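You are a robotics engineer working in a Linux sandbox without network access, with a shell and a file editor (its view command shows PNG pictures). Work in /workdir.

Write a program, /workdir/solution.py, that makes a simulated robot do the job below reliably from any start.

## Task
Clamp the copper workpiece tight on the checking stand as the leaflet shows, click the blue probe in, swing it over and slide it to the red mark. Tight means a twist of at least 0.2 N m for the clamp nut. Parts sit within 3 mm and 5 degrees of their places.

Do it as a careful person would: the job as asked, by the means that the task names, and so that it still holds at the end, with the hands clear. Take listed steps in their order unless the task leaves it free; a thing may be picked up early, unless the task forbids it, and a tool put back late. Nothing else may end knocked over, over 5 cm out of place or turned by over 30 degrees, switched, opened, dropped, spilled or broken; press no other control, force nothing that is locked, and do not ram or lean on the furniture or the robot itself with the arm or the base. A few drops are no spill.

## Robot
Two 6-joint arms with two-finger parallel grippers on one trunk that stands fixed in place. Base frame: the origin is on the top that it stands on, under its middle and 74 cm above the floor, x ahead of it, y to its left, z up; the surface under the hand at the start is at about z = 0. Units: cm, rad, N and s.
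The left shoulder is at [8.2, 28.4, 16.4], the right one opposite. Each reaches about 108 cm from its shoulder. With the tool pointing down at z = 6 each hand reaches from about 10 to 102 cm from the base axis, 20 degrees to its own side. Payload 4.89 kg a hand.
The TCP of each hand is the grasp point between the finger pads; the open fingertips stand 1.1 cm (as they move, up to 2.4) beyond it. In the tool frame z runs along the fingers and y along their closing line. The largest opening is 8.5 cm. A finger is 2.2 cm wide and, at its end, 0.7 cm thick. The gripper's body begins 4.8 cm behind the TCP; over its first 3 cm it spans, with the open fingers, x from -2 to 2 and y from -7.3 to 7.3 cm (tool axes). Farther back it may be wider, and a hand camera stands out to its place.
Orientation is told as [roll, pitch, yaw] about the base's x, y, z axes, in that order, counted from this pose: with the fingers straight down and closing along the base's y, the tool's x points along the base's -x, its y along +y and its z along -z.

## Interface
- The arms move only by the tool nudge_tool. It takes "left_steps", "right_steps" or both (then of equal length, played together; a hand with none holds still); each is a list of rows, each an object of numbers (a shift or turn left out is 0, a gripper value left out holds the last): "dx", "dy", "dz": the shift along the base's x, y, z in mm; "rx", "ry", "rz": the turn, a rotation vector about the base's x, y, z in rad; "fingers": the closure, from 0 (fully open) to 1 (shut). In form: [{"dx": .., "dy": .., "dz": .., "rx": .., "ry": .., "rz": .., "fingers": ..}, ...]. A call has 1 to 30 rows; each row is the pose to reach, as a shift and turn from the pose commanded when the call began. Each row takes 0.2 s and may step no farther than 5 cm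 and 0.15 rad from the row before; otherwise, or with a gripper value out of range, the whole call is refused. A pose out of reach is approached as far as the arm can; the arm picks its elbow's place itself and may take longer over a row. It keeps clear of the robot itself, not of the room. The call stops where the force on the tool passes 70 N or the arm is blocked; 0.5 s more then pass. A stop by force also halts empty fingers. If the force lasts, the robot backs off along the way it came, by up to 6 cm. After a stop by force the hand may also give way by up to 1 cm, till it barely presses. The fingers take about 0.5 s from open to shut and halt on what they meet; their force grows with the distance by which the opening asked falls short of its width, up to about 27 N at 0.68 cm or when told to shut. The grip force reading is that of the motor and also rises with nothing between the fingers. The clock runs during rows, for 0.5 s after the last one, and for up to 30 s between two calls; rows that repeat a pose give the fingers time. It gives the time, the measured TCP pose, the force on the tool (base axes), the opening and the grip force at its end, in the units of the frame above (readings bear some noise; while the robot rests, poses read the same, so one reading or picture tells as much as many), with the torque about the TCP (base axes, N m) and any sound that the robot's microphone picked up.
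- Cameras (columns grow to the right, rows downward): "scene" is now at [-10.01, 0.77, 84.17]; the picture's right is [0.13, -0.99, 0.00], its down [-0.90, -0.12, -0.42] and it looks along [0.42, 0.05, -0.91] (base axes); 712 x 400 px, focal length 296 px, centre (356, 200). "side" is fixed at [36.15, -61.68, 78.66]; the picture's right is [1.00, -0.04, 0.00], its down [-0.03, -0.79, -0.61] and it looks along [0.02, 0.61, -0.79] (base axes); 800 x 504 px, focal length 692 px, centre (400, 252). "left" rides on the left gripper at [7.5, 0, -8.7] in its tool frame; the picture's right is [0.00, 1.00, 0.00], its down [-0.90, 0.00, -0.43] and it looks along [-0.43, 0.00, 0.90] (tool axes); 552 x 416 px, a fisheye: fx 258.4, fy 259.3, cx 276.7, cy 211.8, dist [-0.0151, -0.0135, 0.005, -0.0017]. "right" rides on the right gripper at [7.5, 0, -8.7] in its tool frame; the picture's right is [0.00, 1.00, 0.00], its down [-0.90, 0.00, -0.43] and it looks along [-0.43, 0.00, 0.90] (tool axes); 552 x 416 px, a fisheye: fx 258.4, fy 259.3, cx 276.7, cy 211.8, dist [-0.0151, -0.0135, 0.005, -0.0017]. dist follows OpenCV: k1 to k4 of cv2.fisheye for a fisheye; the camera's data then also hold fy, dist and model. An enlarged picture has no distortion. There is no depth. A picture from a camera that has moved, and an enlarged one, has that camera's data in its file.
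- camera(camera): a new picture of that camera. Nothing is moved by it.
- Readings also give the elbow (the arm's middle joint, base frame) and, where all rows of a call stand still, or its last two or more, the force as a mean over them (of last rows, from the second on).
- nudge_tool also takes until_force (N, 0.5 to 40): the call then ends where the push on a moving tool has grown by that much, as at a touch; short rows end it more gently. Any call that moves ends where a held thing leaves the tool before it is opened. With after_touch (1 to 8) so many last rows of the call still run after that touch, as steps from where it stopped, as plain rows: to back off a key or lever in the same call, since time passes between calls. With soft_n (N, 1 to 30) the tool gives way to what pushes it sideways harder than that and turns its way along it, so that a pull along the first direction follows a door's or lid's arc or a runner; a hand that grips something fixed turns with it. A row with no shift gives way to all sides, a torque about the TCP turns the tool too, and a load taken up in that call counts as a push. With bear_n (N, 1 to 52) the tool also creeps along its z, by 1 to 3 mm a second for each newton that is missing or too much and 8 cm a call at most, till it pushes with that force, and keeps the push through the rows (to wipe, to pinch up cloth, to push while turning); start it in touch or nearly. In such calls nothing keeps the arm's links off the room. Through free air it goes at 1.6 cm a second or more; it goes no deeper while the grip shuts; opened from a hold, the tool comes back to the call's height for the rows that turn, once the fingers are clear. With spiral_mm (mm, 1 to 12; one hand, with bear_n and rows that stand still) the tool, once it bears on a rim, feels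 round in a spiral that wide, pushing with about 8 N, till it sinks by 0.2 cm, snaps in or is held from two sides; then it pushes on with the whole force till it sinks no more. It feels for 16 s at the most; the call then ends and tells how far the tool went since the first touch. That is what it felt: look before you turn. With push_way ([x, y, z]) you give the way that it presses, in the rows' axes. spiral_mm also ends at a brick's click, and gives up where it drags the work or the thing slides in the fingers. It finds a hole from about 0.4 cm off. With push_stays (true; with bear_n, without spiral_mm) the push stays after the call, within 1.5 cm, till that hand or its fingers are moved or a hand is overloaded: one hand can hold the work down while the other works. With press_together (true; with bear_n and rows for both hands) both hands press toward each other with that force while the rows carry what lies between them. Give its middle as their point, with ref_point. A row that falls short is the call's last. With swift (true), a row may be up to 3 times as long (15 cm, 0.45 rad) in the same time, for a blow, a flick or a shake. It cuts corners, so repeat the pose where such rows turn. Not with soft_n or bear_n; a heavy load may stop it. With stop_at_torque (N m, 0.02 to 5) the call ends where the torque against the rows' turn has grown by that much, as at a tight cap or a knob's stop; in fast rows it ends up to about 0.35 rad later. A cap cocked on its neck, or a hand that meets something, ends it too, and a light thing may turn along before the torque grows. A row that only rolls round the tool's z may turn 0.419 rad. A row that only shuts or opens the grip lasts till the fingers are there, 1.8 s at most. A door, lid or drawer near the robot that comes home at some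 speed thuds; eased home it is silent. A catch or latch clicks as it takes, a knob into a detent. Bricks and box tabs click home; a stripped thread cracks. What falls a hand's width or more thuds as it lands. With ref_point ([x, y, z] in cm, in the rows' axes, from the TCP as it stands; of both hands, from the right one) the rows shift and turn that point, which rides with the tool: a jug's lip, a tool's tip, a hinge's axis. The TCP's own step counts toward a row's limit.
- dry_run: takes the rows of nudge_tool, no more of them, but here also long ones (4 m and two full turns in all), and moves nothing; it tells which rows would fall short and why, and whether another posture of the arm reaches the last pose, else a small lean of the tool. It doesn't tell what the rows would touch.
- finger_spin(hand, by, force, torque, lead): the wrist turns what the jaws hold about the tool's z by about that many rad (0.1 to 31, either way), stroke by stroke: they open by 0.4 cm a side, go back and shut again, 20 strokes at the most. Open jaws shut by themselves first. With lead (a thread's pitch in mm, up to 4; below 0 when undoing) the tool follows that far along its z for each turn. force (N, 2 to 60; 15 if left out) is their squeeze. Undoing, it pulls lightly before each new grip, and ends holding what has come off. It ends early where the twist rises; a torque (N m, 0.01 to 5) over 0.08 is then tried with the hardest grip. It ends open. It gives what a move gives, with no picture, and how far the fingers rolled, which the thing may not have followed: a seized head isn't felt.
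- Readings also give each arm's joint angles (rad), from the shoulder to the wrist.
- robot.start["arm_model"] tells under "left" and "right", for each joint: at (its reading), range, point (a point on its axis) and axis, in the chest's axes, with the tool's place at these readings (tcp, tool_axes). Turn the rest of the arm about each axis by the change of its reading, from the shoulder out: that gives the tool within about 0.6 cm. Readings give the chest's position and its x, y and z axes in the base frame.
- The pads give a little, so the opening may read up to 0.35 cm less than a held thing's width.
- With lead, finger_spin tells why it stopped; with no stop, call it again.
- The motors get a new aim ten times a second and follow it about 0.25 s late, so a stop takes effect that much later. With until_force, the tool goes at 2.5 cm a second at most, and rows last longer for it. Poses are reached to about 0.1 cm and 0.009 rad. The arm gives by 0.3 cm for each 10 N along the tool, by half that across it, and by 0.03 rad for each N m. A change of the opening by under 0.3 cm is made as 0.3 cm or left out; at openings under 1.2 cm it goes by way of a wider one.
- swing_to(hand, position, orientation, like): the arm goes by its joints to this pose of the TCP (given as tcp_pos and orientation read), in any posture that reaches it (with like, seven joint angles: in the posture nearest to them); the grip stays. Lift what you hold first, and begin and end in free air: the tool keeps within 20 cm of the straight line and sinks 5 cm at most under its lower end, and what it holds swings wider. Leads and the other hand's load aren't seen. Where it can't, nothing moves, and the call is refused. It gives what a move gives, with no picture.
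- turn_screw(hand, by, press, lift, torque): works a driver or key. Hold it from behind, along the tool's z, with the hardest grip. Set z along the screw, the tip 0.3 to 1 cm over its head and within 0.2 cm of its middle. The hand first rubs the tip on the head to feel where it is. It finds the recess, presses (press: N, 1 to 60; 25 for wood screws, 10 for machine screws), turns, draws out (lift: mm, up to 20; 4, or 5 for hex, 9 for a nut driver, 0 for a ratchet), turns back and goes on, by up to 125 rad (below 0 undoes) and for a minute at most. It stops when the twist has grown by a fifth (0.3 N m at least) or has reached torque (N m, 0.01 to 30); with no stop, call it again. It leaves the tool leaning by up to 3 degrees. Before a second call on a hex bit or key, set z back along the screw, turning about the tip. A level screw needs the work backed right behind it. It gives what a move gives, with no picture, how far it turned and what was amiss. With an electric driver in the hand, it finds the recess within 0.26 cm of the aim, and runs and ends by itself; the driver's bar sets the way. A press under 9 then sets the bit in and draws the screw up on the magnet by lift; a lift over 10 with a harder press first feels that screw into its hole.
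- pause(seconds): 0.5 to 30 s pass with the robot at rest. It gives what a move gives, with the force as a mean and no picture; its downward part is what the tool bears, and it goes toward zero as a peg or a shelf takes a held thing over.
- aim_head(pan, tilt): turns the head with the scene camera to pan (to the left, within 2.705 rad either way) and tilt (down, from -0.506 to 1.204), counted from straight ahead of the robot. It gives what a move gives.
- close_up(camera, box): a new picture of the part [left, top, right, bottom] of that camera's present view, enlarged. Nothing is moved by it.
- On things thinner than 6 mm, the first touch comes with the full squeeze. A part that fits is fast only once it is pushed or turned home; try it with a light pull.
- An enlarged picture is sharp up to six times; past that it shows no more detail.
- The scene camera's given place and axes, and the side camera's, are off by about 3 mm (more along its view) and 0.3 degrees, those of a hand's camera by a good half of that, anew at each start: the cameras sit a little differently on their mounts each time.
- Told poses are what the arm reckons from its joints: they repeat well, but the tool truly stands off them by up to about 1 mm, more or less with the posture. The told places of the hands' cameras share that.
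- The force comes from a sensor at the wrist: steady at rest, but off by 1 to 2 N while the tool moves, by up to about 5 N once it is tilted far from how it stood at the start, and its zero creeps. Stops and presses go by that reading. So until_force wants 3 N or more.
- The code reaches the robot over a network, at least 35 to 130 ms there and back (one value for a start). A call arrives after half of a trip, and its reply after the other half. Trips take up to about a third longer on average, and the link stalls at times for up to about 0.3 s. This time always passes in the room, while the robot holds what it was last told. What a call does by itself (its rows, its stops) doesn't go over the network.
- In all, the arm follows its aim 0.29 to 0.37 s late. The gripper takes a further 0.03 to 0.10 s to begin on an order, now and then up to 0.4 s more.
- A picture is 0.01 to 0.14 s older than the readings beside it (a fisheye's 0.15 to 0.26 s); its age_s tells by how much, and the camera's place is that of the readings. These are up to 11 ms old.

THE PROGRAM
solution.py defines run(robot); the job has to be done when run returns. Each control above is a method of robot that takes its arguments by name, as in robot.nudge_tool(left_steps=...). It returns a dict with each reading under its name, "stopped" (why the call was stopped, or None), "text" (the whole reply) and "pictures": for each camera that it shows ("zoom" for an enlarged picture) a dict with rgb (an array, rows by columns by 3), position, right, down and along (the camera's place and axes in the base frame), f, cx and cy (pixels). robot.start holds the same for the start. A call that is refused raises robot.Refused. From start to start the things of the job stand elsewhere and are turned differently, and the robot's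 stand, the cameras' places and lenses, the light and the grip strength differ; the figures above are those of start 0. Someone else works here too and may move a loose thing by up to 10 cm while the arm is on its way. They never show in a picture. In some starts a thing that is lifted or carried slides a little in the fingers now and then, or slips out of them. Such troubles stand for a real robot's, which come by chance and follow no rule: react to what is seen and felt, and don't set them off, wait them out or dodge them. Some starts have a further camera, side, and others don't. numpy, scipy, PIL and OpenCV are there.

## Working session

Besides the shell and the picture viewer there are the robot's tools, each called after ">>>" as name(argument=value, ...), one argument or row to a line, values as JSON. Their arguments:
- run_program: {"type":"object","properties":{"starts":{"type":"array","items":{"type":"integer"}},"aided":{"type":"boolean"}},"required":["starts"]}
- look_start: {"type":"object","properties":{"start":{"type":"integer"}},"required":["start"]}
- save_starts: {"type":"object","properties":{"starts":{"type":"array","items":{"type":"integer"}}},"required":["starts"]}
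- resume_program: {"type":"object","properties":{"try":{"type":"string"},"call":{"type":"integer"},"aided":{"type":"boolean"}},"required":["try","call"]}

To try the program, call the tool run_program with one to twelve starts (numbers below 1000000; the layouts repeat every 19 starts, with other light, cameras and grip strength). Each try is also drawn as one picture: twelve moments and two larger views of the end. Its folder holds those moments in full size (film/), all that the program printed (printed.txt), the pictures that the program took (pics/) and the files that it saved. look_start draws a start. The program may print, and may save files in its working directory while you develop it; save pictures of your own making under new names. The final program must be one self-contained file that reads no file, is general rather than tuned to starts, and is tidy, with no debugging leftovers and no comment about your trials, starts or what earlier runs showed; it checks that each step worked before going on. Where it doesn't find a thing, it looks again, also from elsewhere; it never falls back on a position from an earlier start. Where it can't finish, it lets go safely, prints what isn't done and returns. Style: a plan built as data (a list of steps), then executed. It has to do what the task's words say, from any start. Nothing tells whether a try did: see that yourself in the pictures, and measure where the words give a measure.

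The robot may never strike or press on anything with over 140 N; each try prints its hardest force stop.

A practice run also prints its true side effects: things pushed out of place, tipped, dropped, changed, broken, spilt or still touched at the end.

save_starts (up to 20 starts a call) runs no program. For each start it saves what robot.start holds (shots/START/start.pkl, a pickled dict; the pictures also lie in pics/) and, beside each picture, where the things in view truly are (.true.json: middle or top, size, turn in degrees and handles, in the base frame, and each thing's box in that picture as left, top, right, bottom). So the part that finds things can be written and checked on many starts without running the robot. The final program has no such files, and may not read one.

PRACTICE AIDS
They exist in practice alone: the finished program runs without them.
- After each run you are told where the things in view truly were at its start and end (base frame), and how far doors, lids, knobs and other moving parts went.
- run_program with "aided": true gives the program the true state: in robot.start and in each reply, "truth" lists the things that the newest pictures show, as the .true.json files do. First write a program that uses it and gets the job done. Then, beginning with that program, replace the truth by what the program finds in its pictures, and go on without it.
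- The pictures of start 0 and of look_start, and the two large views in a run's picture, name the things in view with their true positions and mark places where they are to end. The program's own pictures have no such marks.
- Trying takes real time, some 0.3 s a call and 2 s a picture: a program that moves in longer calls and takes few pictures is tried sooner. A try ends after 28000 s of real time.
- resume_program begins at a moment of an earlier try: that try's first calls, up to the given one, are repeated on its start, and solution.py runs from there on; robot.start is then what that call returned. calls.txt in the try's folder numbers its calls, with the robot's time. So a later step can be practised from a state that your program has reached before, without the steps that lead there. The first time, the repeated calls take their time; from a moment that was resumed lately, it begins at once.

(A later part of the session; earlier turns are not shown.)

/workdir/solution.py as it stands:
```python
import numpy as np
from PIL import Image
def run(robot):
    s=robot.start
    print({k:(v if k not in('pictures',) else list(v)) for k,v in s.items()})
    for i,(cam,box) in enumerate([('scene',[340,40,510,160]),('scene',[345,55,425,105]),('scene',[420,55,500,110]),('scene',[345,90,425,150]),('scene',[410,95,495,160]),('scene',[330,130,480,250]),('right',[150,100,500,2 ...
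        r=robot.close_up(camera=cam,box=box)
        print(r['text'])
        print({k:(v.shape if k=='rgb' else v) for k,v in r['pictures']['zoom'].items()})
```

View /workdir/tmp/ov0.png

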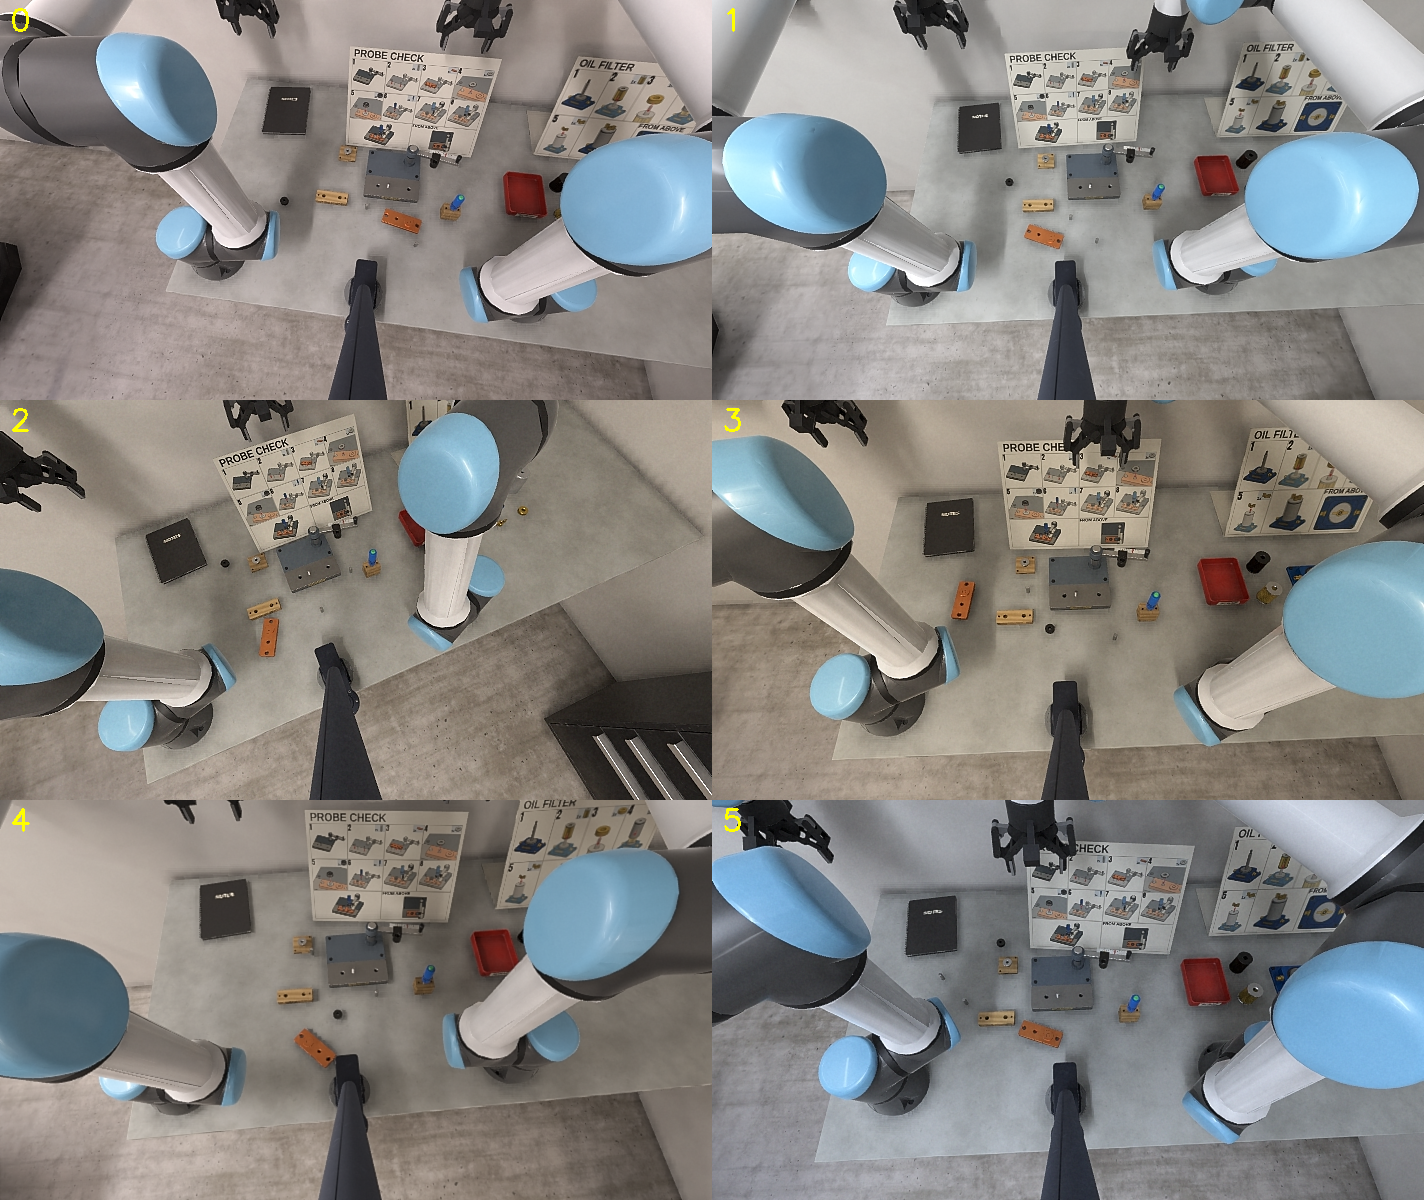

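View /workdir/tmp/ov1.png

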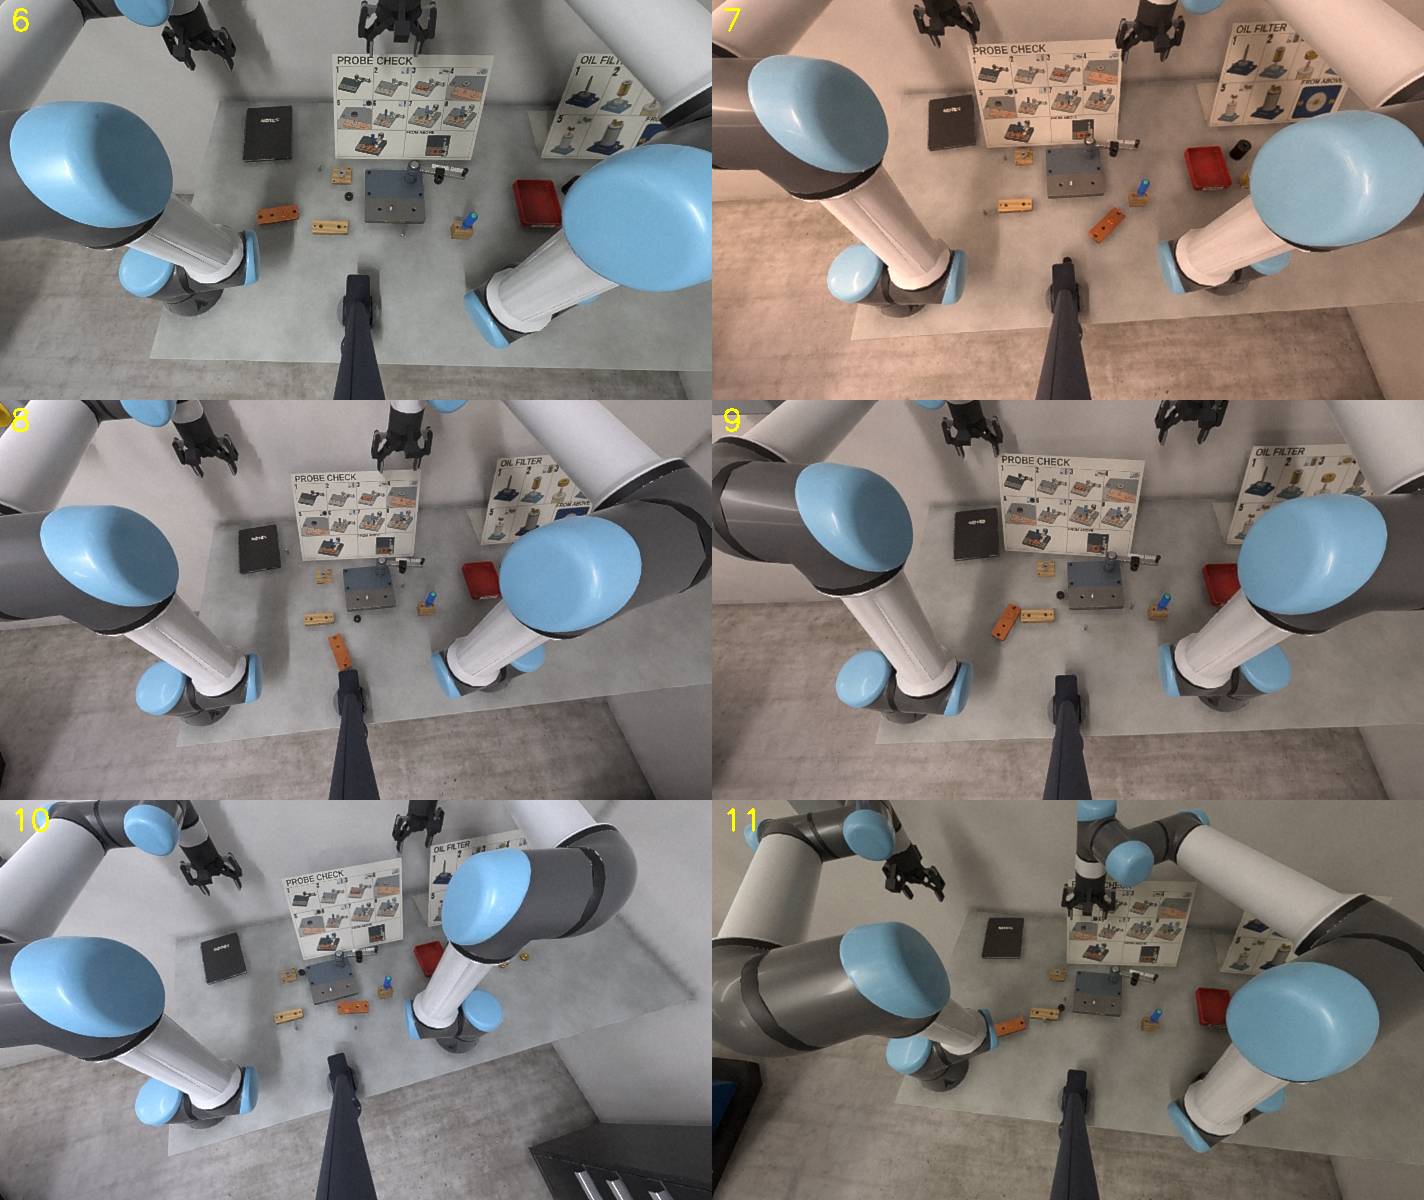

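View /workdir/tmp/ov2.png

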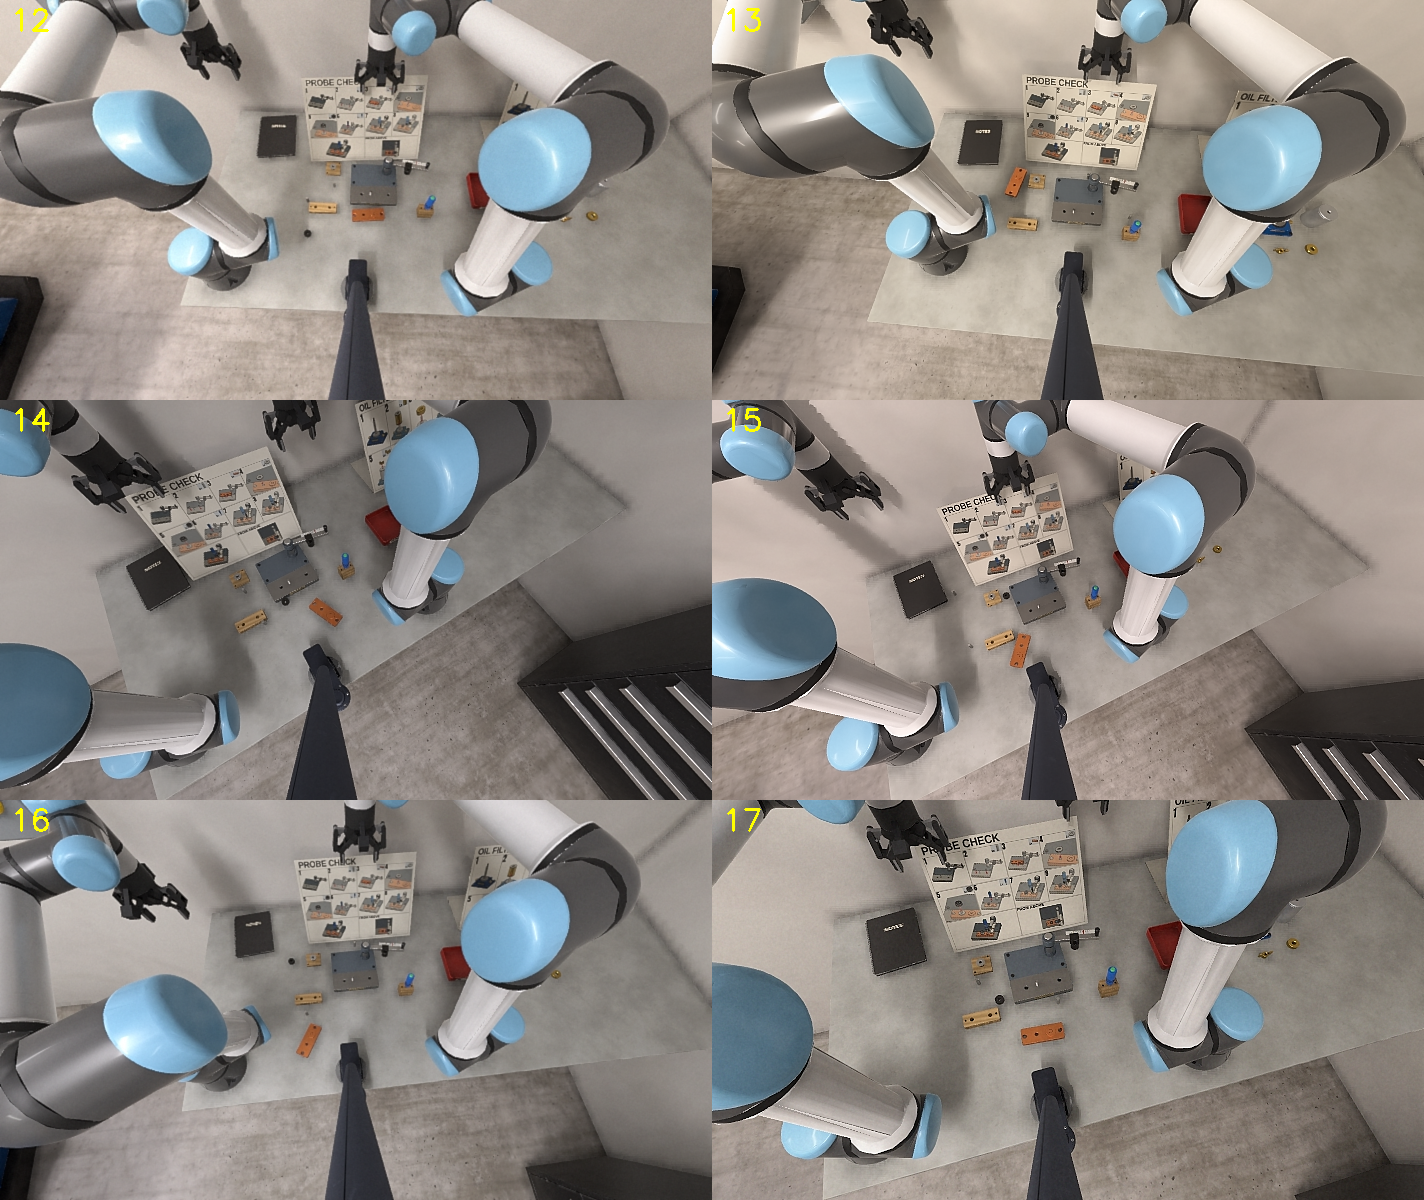

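```bash
cd /workdir
cat > tmp/lib0.py <<'E'
import numpy as np, cv2, time
from scipy.spatial.transform import Rotation as Rot
R0=np.diag([-1.,1,-1])
def Rm(yaw=0,tilt=0):
    return Rot.from_euler('z',yaw).as_matrix()@Rot.from_euler('y',tilt).as_matrix()@R0
class Bot:
    def __init__(s,robot):
        s.r=robot; s.last=robot.start; s.cam={}
        for h in('left','right'):
            s.cam[h]=dict(f=258.4,fy=259.3,cx=276.7,cy=211.8,dist=[-0.0151,-0.0135,0.005,-0.0017])
            if h in robot.start['pictures']: s.cam[h]=robot.start['pictures'][h]
    def pose(s,h):
        return np.array(s.last[h+'_tcp_pos']),Rot.from_euler('xyz',s.last[h+'_orientation']).as_matrix()@R0
    def rows(s,h,p,R=None,step=4.5,rstep=.14,fingers=None):
        p0,Ra=s.pose(h); R=Ra if R is None else R
        d=np.array(p,float)-p0; w=Rot.from_matrix(R@Ra.T).as_rotvec()
        n=int(max(1,np.ceil(np.linalg.norm(d)/step),np.ceil(np.linalg.norm(w)/rstep)))
        out=[]
        for i in range(1,n+1):
            t=i/n
            r=dict(zip(('dx','dy','dz','rx','ry','rz'),map(float,[*(d*t*10),*(w*t)])))
            if fingers is not None:r['fingers']=fingers
            out.append(r)
        return out
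    def nudge(s,h,rows,**k):
        s.last=s.r.nudge_tool(**{h+'_steps':rows},**k); return s.last
    def move(s,h,p,R=None,step=4.5,fingers=None,**k):
        while True:
            rows=s.rows(h,p,R,step,fingers=fingers)
            r=s.nudge(h,rows[:30],**k)
            if len(rows)<=30 or r['stopped']: return r
    def grip(s,h,f):
        return s.nudge(h,[dict(fingers=f)])
    def zoom(s,h,P,rad):
        p,R=s.pose(h); c=s.cam[h]
        C=p+R@np.array([7.5,0,-8.7])
        A=np.array([[0,1,0],[-.903,0,-.43],[-.43,0,.903]])@R.T
        v=A@(np.array(P)-C); rr=np.hypot(v[0],v[1]); th=np.arctan2(rr,v[2])
        k=c['dist']; td=th*(1+k[0]*th**2+k[1]*th**4+k[2]*th**6+k[3]*th**8)
        u=c['cx']+c['f']*td*v[0]/max(rr,1e-9); w=c['cy']+c['fy']*td*v[1]/max(rr,1e-9)
        q=c['f']*rad/np.linalg.norm(v)
        box=[int(max(0,u-q)),int(max(0,w-q)),int(min(552,u+q)),int(min(416,w+q))]
        return s.r.close_up(camera=h,box=box)['pictures']['zoom']
    def view(s,h,P,dist,yaw=0,tilt=0,rad=3):
        R=Rm(yaw,tilt)
        C=np.array(P)-dist*(R@np.array([-.43,0,.903]))
        s.move(h,C-R@np.array([7.5,0,-8.7]),R)
        return s.zoom(h,P,rad)
    def show(s,h,tag=''):
        r=s.last
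        print(tag,'t',r['clock'],r[h+'_tcp_pos'],r[h+'_orientation'],'F',r[h+'_contact_force'],'M',r[h+'_moment'],'w',r[h+'_grip_width'],r[h+'_grasp_force'],'stop',r['stopped'],[l for l in r['text'].split('\n') if not l.startswith(('left_','right_','chest','clock','head'))])
E
cat > tmp/e1.py <<'E'
def run(robot):
    b=Bot(robot); h='right'
    t=time.time()
    r=b.move(h,[38,-8,32]); print(list(r), list(r.get('pictures',{})), time.time()-t); print(r['text'])
    print({k:v for k,v in robot.start['pictures']['right'].items() if k!='rgb'})
    b.move(h,[38,-8,24])
    b.view(h,[37,-5,2],24,0,0.44,rad=11); b.show(h)
    b.view(h,[32,-5,2],22,0,0.44,rad=7); b.show(h)
    b.view(h,[32,-5,2],24,0,0,rad=7); b.show(h)
    b.move(h,[38,-14,24],Rm(0))
    b.view(h,[41,-17,9],20,0,0.44,rad=8); b.show(h)
    b.view(h,[41,-17,9],20,0,0,rad=8); b.show(h)
    b.view(h,[41,-17,7],22,0,-.6,rad=8); b.show(h)
    b.move(h,[30,-10,26],Rm(0))
    b.view(h,[22.8,-8.9,1.6],20,0,0.44,rad=7); b.show(h)
    b.view(h,[25.7,2,1.6],20,0,0,rad=2.5); b.show(h)
    b.view(h,[44.5,10.5,2],20,0,0,rad=4); b.show(h)
    b.move(h,[30,20,24],Rm(0))
    b.view(h,[24.5,27.4,1],20,0,0,rad=2.5); b.show(h)
    r=robot.camera(camera=h); print(r['text'], {k:v for k,v in r['pictures'][h].items() if k!='rgb'})
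    print(time.time()-t)
E
cat tmp/lib0.py tmp/e1.py > solution.py
cat > tmp/mont.py <<'E'
import sys,glob,cv2,numpy as np
# mont.py out cols size files...
out,cols,size=sys.argv[1],int(sys.argv[2]),int(sys.argv[3])
ims=[]
for f in sys.argv[4:]:
    im=cv2.imread(f); s=size/max(im.shape[:2]); im=cv2.resize(im,None,fx=s,fy=s,interpolation=cv2.INTER_AREA if s<1 else cv2.INTER_CUBIC)
    cv2.putText(im,f.split('/')[-1][:-4],(4,14),0,.45,(0,255,255),1); ims.append(im)
H=max(i.shape[0] for i in ims);W=max(i.shape[1] for i in ims)
ims=[cv2.copyMakeBorder(i,0,H-i.shape[0],0,W-i.shape[1],0) for i in ims]
while len(ims)%cols: ims.append(ims[0]*0)
cv2.imwrite(out,np.vstack([np.hstack(ims[i:i+cols]) for i in range(0,len(ims),cols)]))
E
```

```text
(no output)
```

>>> run_program(
  starts=[0],
)

```text
start 0: the program ran to its end; ended at 22 s after 26 calls; force stops 0; side effects: none; picture: runs/003_start0/film.png
truly, at the start (base frame, cm): locating pin middle [25.7, 2.0, 1.5], turned 126.0 degrees; locating pin middle [15.8, -13.4, 1.5], turned -63.0 degrees; copper test workpiece middle [22.8, -8.9, 0.8], turned -103.0 degrees; clamp washer middle [44.5, 10.5, 2.1], turned -90.0 degrees; clamp nut middle [24.5, 27.4, 0.8], turned -8.0 degrees; gauging probe middle [27.0, -23.0, 6.6], turned -90.0 degrees; probe leaflet middle [57.9, -9.2, 13.3], turned -90.0 degrees; notebook middle [60.0, 35.0, 0.7], turned -84.0 degrees; swing arm middle [42.3, -15.3, 8.0], turned to 80.0 degrees (shut 0.0, open 80.0); probe slide middle [40.9, -16.8, 7.9], slid to 0.0 (shut 0.0, open 4.2)
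truly, at the end (base frame, cm): locating pin middle [25.7, 2.0, 1.5], turned 126.0 degrees; locating pin middle [15.8, -13.4, 1.5], turned -63.0 degrees; copper test workpiece middle [22.8, -8.9, 0.8], turned -103.0 degrees; clamp washer middle [44.5, 10.5, 2.1], turned -90.0 degrees; clamp nut middle [24.5, 27.4, 0.8], turned -8.0 degrees; gauging probe middle [27.0, -23.0, 6.6], turned -90.0 degrees; notebook middle [60.0, 35.0, 0.7], turned -84.0 degrees; swing arm middle [42.3, -15.3, 8.0], turned to 80.0 degrees (shut 0.0, open 80.0)
truly, parts that move: swing arm turns from 0 (shut) to 80 (open) degrees: 80 at the start, 80 to 80 on the way, 80 at the end; probe slide slides from 0 (shut) to 42 (open) mm: 0 at the start, 0 to 0 on the way, 0 at the end
04, 4.305e-01]), 'along': array([ 0.4305,  0.0013, -0.9025]), 'f': 258.4, 'cx': 276.7, 'cy': 211.8, 'fy': 259.3, 'dist': array([-0.0151, -0.0135,  0.005 , -0.0017]), 'model': 'fisheye', 'age_s': 0.236}
 t 4.2 [39.93, -4.99, 15.02] [-0.001, 0.438, 0.003] F [0.3, 0.4, 0.0] M [-0.04, 0.01, 0.05] w 8.52 0.1 stop None ["right joints allow a turn about the tool's z of: [2.618, -3.491]"]
 t 5.2 [35.01, -4.93, 12.94] [0.0, 0.436, -0.005] F [0.3, 0.3, -0.5] M [-0.03, 0.05, 0.05] w 8.52 0.0 stop None ["right joints allow a turn about the tool's z of: [2.443, -3.491]"]
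 t 6.7 [29.14, -5.06, 14.96] [0.003, 0.007, -0.002] F [-0.2, -0.3, 0.2] M [0.05, -0.02, 0.0] w 8.52 0.1 stop None ["right joints allow a turn about the tool's z of: [2.269, -3.665]"]
 t 9.7 [44.0, -16.98, 17.88] [-0.002, 0.438, 0.001] F [-0.9, 0.8, -0.5] M [-0.1, -0.08, 0.07] w 8.52 0.0 stop None ["right joints allow a turn about the tool's z of: [2.793, -3.142]"]
 t 11.2 [39.92, -17.0, 18.4] [0.002, 0.002, 0.002] F [0.0, 0.0, -0.3] M [0.01, -0.02, 0.01] w 8.52 0.1 stop None ["right joints allow a turn about the tool's z of: [2.618, -3.316]"]
 t 12.9 [33.02, -16.99, 15.11] [0.0, -0.607, -0.002] F [-0.2, -0.6, 1.1] M [0.1, 0.06, 0.03] w 8.52 0.1 stop None ["right joints allow a turn about the tool's z of: [2.443, -3.491]"]
 t 16.0 [25.75, -8.91, 10.48] [0.0, 0.443, 0.0] F [-0.1, 0.5, -0.2] M [-0.07, -0.02, 0.06] w 8.52 0.1 stop None ["right joints allow a turn about the tool's z of: [2.443, -3.491]"]
 t 17.5 [24.6, 2.01, 11.07] [0.002, 0.007, 0.003] F [0.3, 0.0, 0.1] M [0.03, 0.03, 0.01] w 8.52 0.2 stop None ["right joints allow a turn about the tool's z of: [2.094, -3.84]"]
 t 19.2 [43.51, 10.52, 11.27] [0.0, -0.003, -0.003] F [0.6, 0.0, 0.2] M [-0.01, 0.08, -0.01] w 8.52 0.1 stop None ["right joints allow a turn about the tool's z of: [2.269, -3.665]"]
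 t 22.1 [25.27, 25.23, 14.32] [-0.002, 0.002, 0.004] F [0.2, -0.1, -0.2] M [0.04, 0.04, 0.01] w 8.52 0.0 stop None ['right hand out of reach, approached as far as the arm can: row 3 (row 3: the arm would meet the other arm; short by 0.7 cm and 0.0 rad)', "right joints allow a turn about the tool's z of: [1.92, -4.014]"]
taken {'position': array([17.8 , 25.27, 23.13]), 'right': array([-0.0054,  1.    ,  0.    ]), 'down': array([0.9038, 0.0049, 0.428 ]), 'along': array([ 0.428 ,  0.0023, -0.9038]), 'f': 258.4, 'cx': 276.7, 'cy': 211.8, 'fy': 259.3, 'dist': array([-0.0151, -0.0135,  0.005 , -0.0017]), 'model': 'fisheye', 'age_s': 0.232}
16.438992977142334
```

```bash
cd /workdir; head -c 1800 runs/003_start0/printed.txt; ls runs/003_start0/pics | tr '\n' ' '; cat runs/003_start0/calls.txt | cut -c1-150 | head -8; python3 tmp/mont.py tmp/m.png 3 552 $(ls runs/003_start0/pics/*zoom.png | head -6);  python3 tmp/mont.py tmp/m2.png 2 552 $(ls runs/003_start0/pics/*zoom.png | tail -4)
```

```text
['stopped', 'text', 'clock', 'left_tcp_pos', 'left_orientation', 'left_contact_force', 'left_moment', 'left_grip_width', 'left_grasp_force', 'left_joint angles', 'left_elbow', 'right_tcp_pos', 'right_orientation', 'right_contact_force', 'right_moment', 'right_grip_width', 'right_grasp_force', 'right_joint angles', 'right_elbow', "right joints allow a turn about the tool's z of", 'chest position', 'chest axes', 'head pan, tilt', 'pictures'] [] 0.6855852603912354
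clock: 1.7
left_tcp_pos: [59.77, 36.94, 30.99]
left_orientation: [0.0, 0.0, 0.0]
left_contact_force: [0.0, -0.2, 0.0]
left_moment: [0.03, 0.0, 0.0]
left_grip_width: 8.52
left_grasp_force: 0.0
left_joint angles: [-0.157, 0.079, 0.0, 1.585, 1.662, 1.571, -0.157]
left_elbow: [9.41, 41.8, 58.81]
right_tcp_pos: [37.98, -8.03, 32.04]
right_orientation: [-0.002, -0.004, 0.0]
right_contact_force: [-0.3, 0.0, 0.4]
right_moment: [0.01, -0.04, 0.0]
right_grip_width: 8.52
right_grasp_force: 0.0
right_joint angles: [0.525, -0.105, 0.0, 1.738, 1.635, 1.573, 0.525]
right_elbow: [1.8, -43.6, 58.71]
right joints allow a turn about the tool's z of: [2.443, -3.491]
chest position: [-0.01, 0.0, 16.4]
chest axes: [[1.0, 0.0, 0.0], [0.0, 1.0, 0.0], [0.0, 0.0, 1.0]]
head pan, tilt: [0.127, 1.14]
{'position': array([ 46.2 , -16.27,  45.59]), 'right': array([-1.3e-03,  1.0e+00,  8.0e-04]), 'down': array([9.025e-01, 8.000e-04, 4.305e-01]), 'along': array([ 0.4305,  0.0013, -0.9025]), 'f': 258.4, 'cx': 276.7, 'cy': 211.8, 'fy': 259.3, 'dist': array([-0.0151, -0.0135,  0.005 , -0.0017]), 'model': 'fisheye', 'age_s': 0.236}
 t 4.2 [39.93, -4.99, 15.02] [-0.001, 0.438, 0.003] F [0.3, 0.4, 0.0] M [-0.04, 0.01, 0.05] w 8.52 0.1 stop None ["right joints allow a turn about the tool's z of: [2.618, -3.491]"]
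 t 5.2 [35.01, -4.93, 12.94] [0.0, 0.43000_left.json 000_left.png 000_right.json 000_right.png 000_scene.json 000_scene.png 000_side.json 000_side.png 004_zoom.json 004_zoom.png 007_zoom.json 007_zoom.png 009_zoom.json 009_zoom.png 012_zoom.json 012_zoom.png 015_zoom.json 015_zoom.png 017_zoom.json 017_zoom.png 020_zoom.json 020_zoom.png 023_zoom.json 023_zoom.png 025_zoom.json 025_zoom.png 028_zoom.json 028_zoom.png 029_right.json 029_right.png 1 1.7 s nudge_tool
2 2.7 s nudge_tool
3 4.2 s nudge_tool
4 4.2 s close_up
5 5.2 s nudge_tool
6 5.3 s close_up
7 6.7 s nudge_tool
8 6.8 s close_up
```

View /workdir/tmp/m.png

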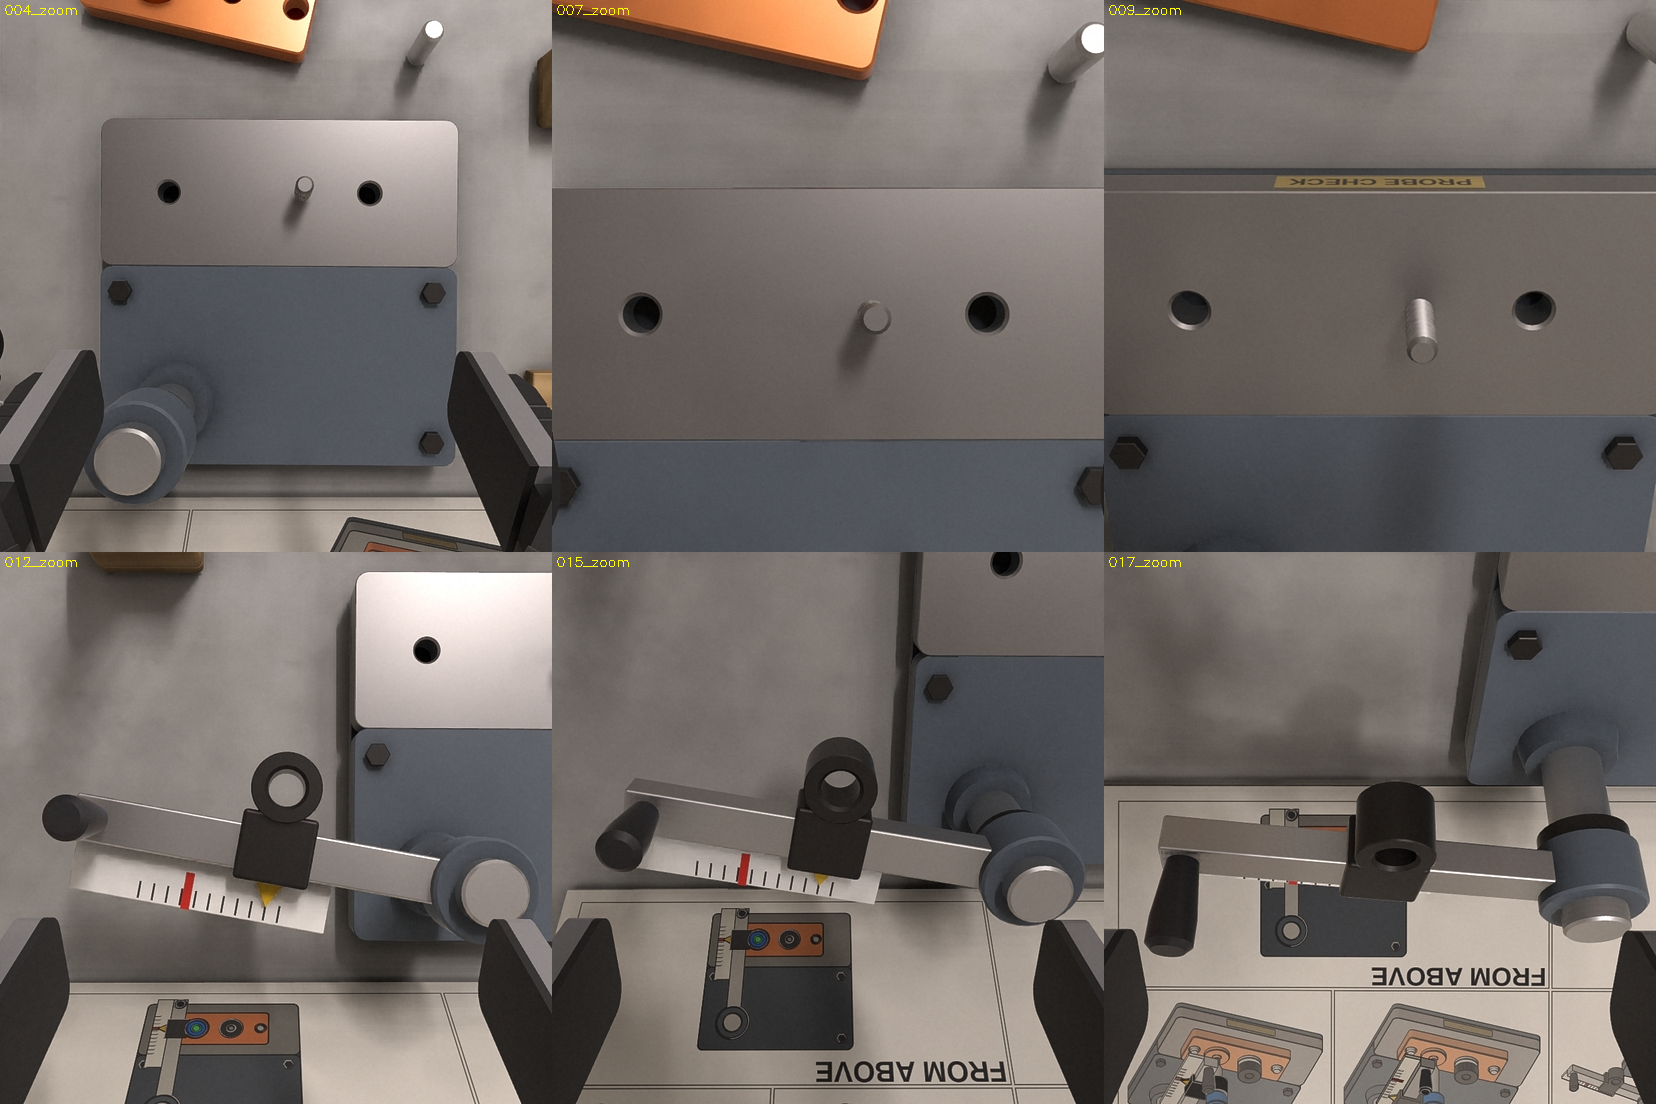

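View /workdir/tmp/m2.png

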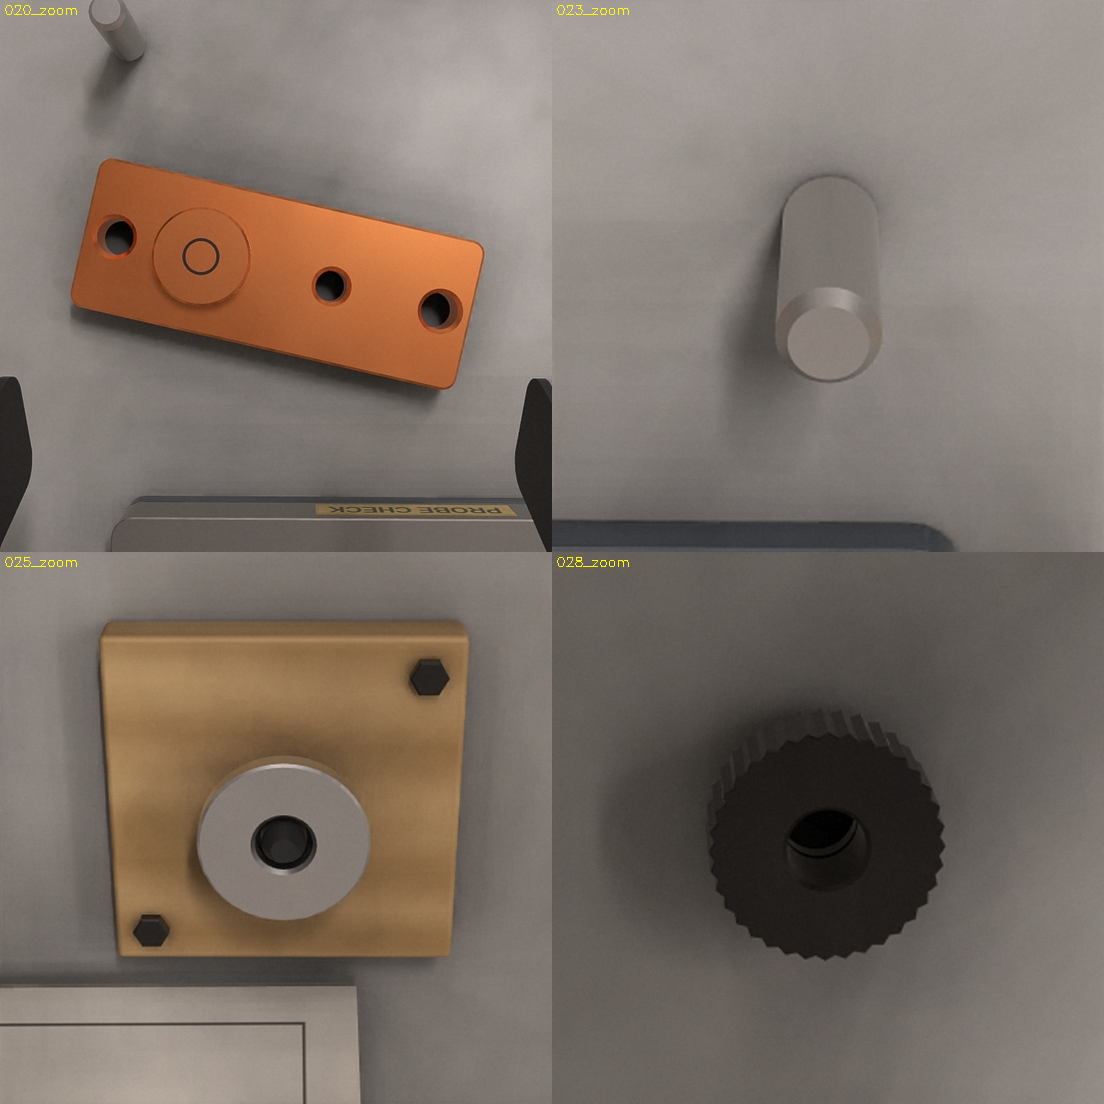

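```bash
cd /workdir; cat > tmp/tri.py <<'E'
import json,numpy as np
def cam(run,n):
    import glob
    return json.load(open(glob.glob(f'runs/{run}*/pics/{n:03d}_*.json')[0]))
def ray(c,u,v):
    d=np.array(c['along'])+np.array(c['right'])*(u-c['cx'])/c['f']+np.array(c['down'])*(v-c['cy'])/c['f']
    return np.array(c['position']),d/np.linalg.norm(d)
def tri(run,*obs):
    A=np.zeros((3,3));b=np.zeros(3);rs=[]
    for n,u,v in obs:
        o,d=ray(cam(run,n),u,v);M=np.eye(3)-np.outer(d,d);A+=M;b+=M@o;rs.append((o,M))
    p=np.linalg.solve(A,b);return np.round(p,2),np.round([np.linalg.norm(M@(p-o)) for o,M in rs],2)
def onz(run,n,u,v,z):
    o,d=ray(cam(run,n),u,v);return np.round(o+d*(z-o[2])/d[2],2)
E
cat > tmp/g1.py <<'E'
from tri import *
R='003'
print('holeR',tri(R,(4,169,191),(7,640-552,313),(9,1190-1104,309),(12,426,650-552)))
print('holeL',tri(R,(4,370,193),(7,987-552,313),(9,1534-1104,309)))
print('studtop',tri(R,(4,305,185),(7,876-552,318),(9,1422-1104,351)))
print('bolt1',tri(R,(4,119,292),(9,1127-1104,454),(12,376,756-552),(15,938-552,689-552),(17,1523-1104,647-552)))
print('bolt2',tri(R,(4,434,294),(9,1625-1104,454)))
print('cap',tri(R,(4,127,461),(12,496,892-552),(15,1040-552,894-552),(17,1597-1104,929-552)))
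print('socket',tri(R,(12,286,787-552),(15,841-552,789-552),(17,1396-1104,856-552)))
print('knob',tri(R,(12,66,818-552),(15,620-552,848-552),(17,1169-1104,946-552)))
print('ptr',tri(R,(12,267,908-552),(15,820-552,886-552)))
print('red',tri(R,(12,185,908-552),(15,742-552,885-552)),tri(R,(12,191,873-552),(15,746-552,854-552)))
print('slidecorner',tri(R,(12,234,877-552),(15,788-552,868-552),(17,1340-1104,895-552)),tri(R,(12,308,890-552),(15,862-552,880-552),(17,1415-1104,901-552)))
print('armend',tri(R,(12,80,794-552),(15,627-552,792-552),(17,1159-1104,849-552)))
for p in [(101,190),(457,190),(280,120),(280,266),(280,465),(101,350),(457,350)]: print(p,onz(R,4,*p,2.5),onz(R,4,*p,1.5))
for p in [(116,236),(201,257),(332,286),(440,311),(104,158),(70,304),(485,243),(452,391),(153,257),(249,257),(96,236),(136,236),(313,286),(351,286)]: print(p,onz(R,20,*p,1.3),onz(R,20,*p,1.6))
for p in [(283,843-552),(198,843-552),(370,843-552),(251,843-552),(317,843-552)]: print(p,onz(R,25,*p,2.3))
for p in [(102,638-552),(468,638-552),(120,955-552),(450,955-552)]: print(p,onz(R,25,*p,1))
for p in [(828-552,848-552),(708-552,848-552),(945-552,848-552),(785-552,848-552),(872-552,848-552)]: print(p,onz(R,28,*p,1.5))
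print(onz(R,23,828-552,343,3),onz(R,23,788-552,343,3),onz(R,23,869-552,343,3))
E
cd /workdir; PYTHONPATH=tmp python3 tmp/g1.py
```

```text
holeR (array([ 32.98, -10.22,   1.8 ]), array([0.12, 0.04, 0.08, 0.08]))
holeL (array([33.  , -0.62,  1.96]), array([0.07, 0.02, 0.06]))
studtop (array([33.01, -3.82,  4.22]), array([0.07, 0.03, 0.07]))
bolt1 (array([ 37.81, -12.47,   2.15]), array([0.13, 0.07, 0.1 , 0.09, 0.09]))
bolt2 (array([37.77,  2.4 ,  2.16]), array([0.05, 0.05]))
cap (array([43.01, -9.86,  9.65]), array([0.11, 0.06, 0.07, 0.05]))
socket (array([ 39.63, -16.56,   8.8 ]), array([0.07, 0.04, 0.06]))
knob (array([ 40.67, -23.09,  11.14]), array([0.06, 0.05, 0.05]))
ptr (array([ 43.75, -17.26,   8.01]), array([0., 0.]))
red (array([ 43.78, -20.11,   7.89]), array([0.01, 0.01])) (array([ 42.57, -19.91,   7.78]), array([0.02, 0.02]))
slidecorner (array([ 42.63, -18.34,   8.67]), array([0.02, 0.01, 0.03])) (array([ 43.06, -15.82,   8.7 ]), array([0.06, 0.05, 0.02]))
armend (array([ 39.89, -23.58,   8.44]), array([0.05, 0.04, 0.04]))
(101, 190) [ 33.02 -13.1    2.5 ] [ 32.85 -13.44   1.5 ]
(457, 190) [32.93  3.38  2.5 ] [32.77  3.73  1.5 ]
(280, 120) [29.74 -4.83  2.5 ] [29.44 -4.83  1.5 ]
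(280, 266) [36.49 -4.8   2.5 ] [36.48 -4.79  1.5 ]
(280, 465) [45.74 -4.75  2.5 ] [46.11 -4.74  1.5 ]
(101, 350) [ 40.43 -13.08   2.5 ] [ 40.58 -13.42   1.5 ]
(457, 350) [40.35  3.44  2.5 ] [40.5   3.79  1.5 ]
(116, 236) [ 21.69 -13.4    1.3 ] [ 21.71 -13.33   1.6 ]
(201, 257) [ 22.28 -10.99   1.3 ] [ 22.29 -10.96   1.6 ]
(332, 286) [23.1  -7.27  1.3 ] [23.1 -7.3  1.6]
(440, 311) [23.81 -4.21  1.3 ] [23.79 -4.28  1.6 ]
(104, 158) [ 19.48 -13.74   1.3 ] [ 19.53 -13.67   1.6 ]
(70, 304) [ 23.62 -14.7    1.3 ] [ 23.61 -14.61   1.6 ]
(485, 243) [21.88 -2.94  1.3 ] [21.89 -3.02  1.6 ]
(452, 391) [26.08 -3.87  1.3 ] [26.03 -3.94  1.6 ]
(153, 257) [ 22.29 -12.35   1.3 ] [ 22.29 -12.3    1.6 ]
(249, 257) [22.28 -9.63  1.3 ] [22.29 -9.62  1.6 ]
(96, 236) [ 21.69 -13.97   1.3 ] [ 21.71 -13.89   1.6 ]
(136, 236) [ 21.69 -12.83   1.3 ] [ 21.71 -12.77   1.6 ]
(313, 286) [23.1  -7.81  1.3 ] [23.1  -7.83  1.6 ]
(351, 286) [23.1  -6.73  1.3 ] [23.1  -6.77  1.6 ]
(283, 291) [44.62 10.65  2.3 ]
(198, 291) [44.62  9.39  2.3 ]
(370, 291) [44.63 11.94  2.3 ]
(251, 291) [44.62 10.18  2.3 ]
(317, 291) [44.63 11.16  2.3 ]
(102, 86) [41.87  7.97  1.  ]
(468, 86) [41.88 13.4   1.  ]
(120, 403) [47.32  7.94  1.  ]
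(450, 403) [47.33 13.42  1.  ]
(276, 296) [24.48 27.5   1.5 ]
(156, 296) [24.49 26.2   1.5 ]
(393, 296) [24.48 28.78  1.5 ]
(233, 296) [24.49 27.03  1.5 ]
(320, 296) [24.48 27.98  1.5 ]
[25.74  2.07  3.  ] [25.74  1.71  3.  ] [25.74  2.45  3.  ]
```

```bash
cd /workdir
cat > tmp/e2.py <<'E'
def run(robot):
    b=Bot(robot); h='right'
    b.move(h,[38,-16,32]); b.move(h,[20,-2,15]);
    for f in [0,.3,.5,.7,.85,1]:
        b.move(h,[19,-2,3.5],Rm(0),fingers=f); b.grip(h,f); b.show(h,'pre')
        b.move(h,[19,-2,0],step=.2,until_force=4); b.show(h,'touch %s'%f)
        b.last=robot.pause(seconds=.5); b.show(h,'pause')
    b.move(h,[19,-2,16])
    b.move(h,[30,-5,25],Rm(0))
    b.move('left',[55,25,31])
    b.move(h,[36,-25,45],Rm(0))
    b.move(h,[36,-25,45],Rm(np.pi/2))
    Rh=Rot.from_euler('x',-0.6).as_matrix()
    b.move(h,[36,-15,35],Rot.from_euler('x',-.66).as_matrix().T.T@Rm(np.pi/2)); b.show(h)
    for f in [0,.45,.75,1]:
        b.grip(h,f); b.last=robot.pause(seconds=.5); b.show(h)
        robot.camera(camera='side')
        robot.camera(camera=h)
    b.move(h,[36,-15,35],Rot.from_euler('x',-.66).as_matrix().T.T@Rm(0)); b.show(h)
    robot.camera(camera='side')
E
cat tmp/lib0.py tmp/e2.py > solution.py
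```

```text
(no output)
```

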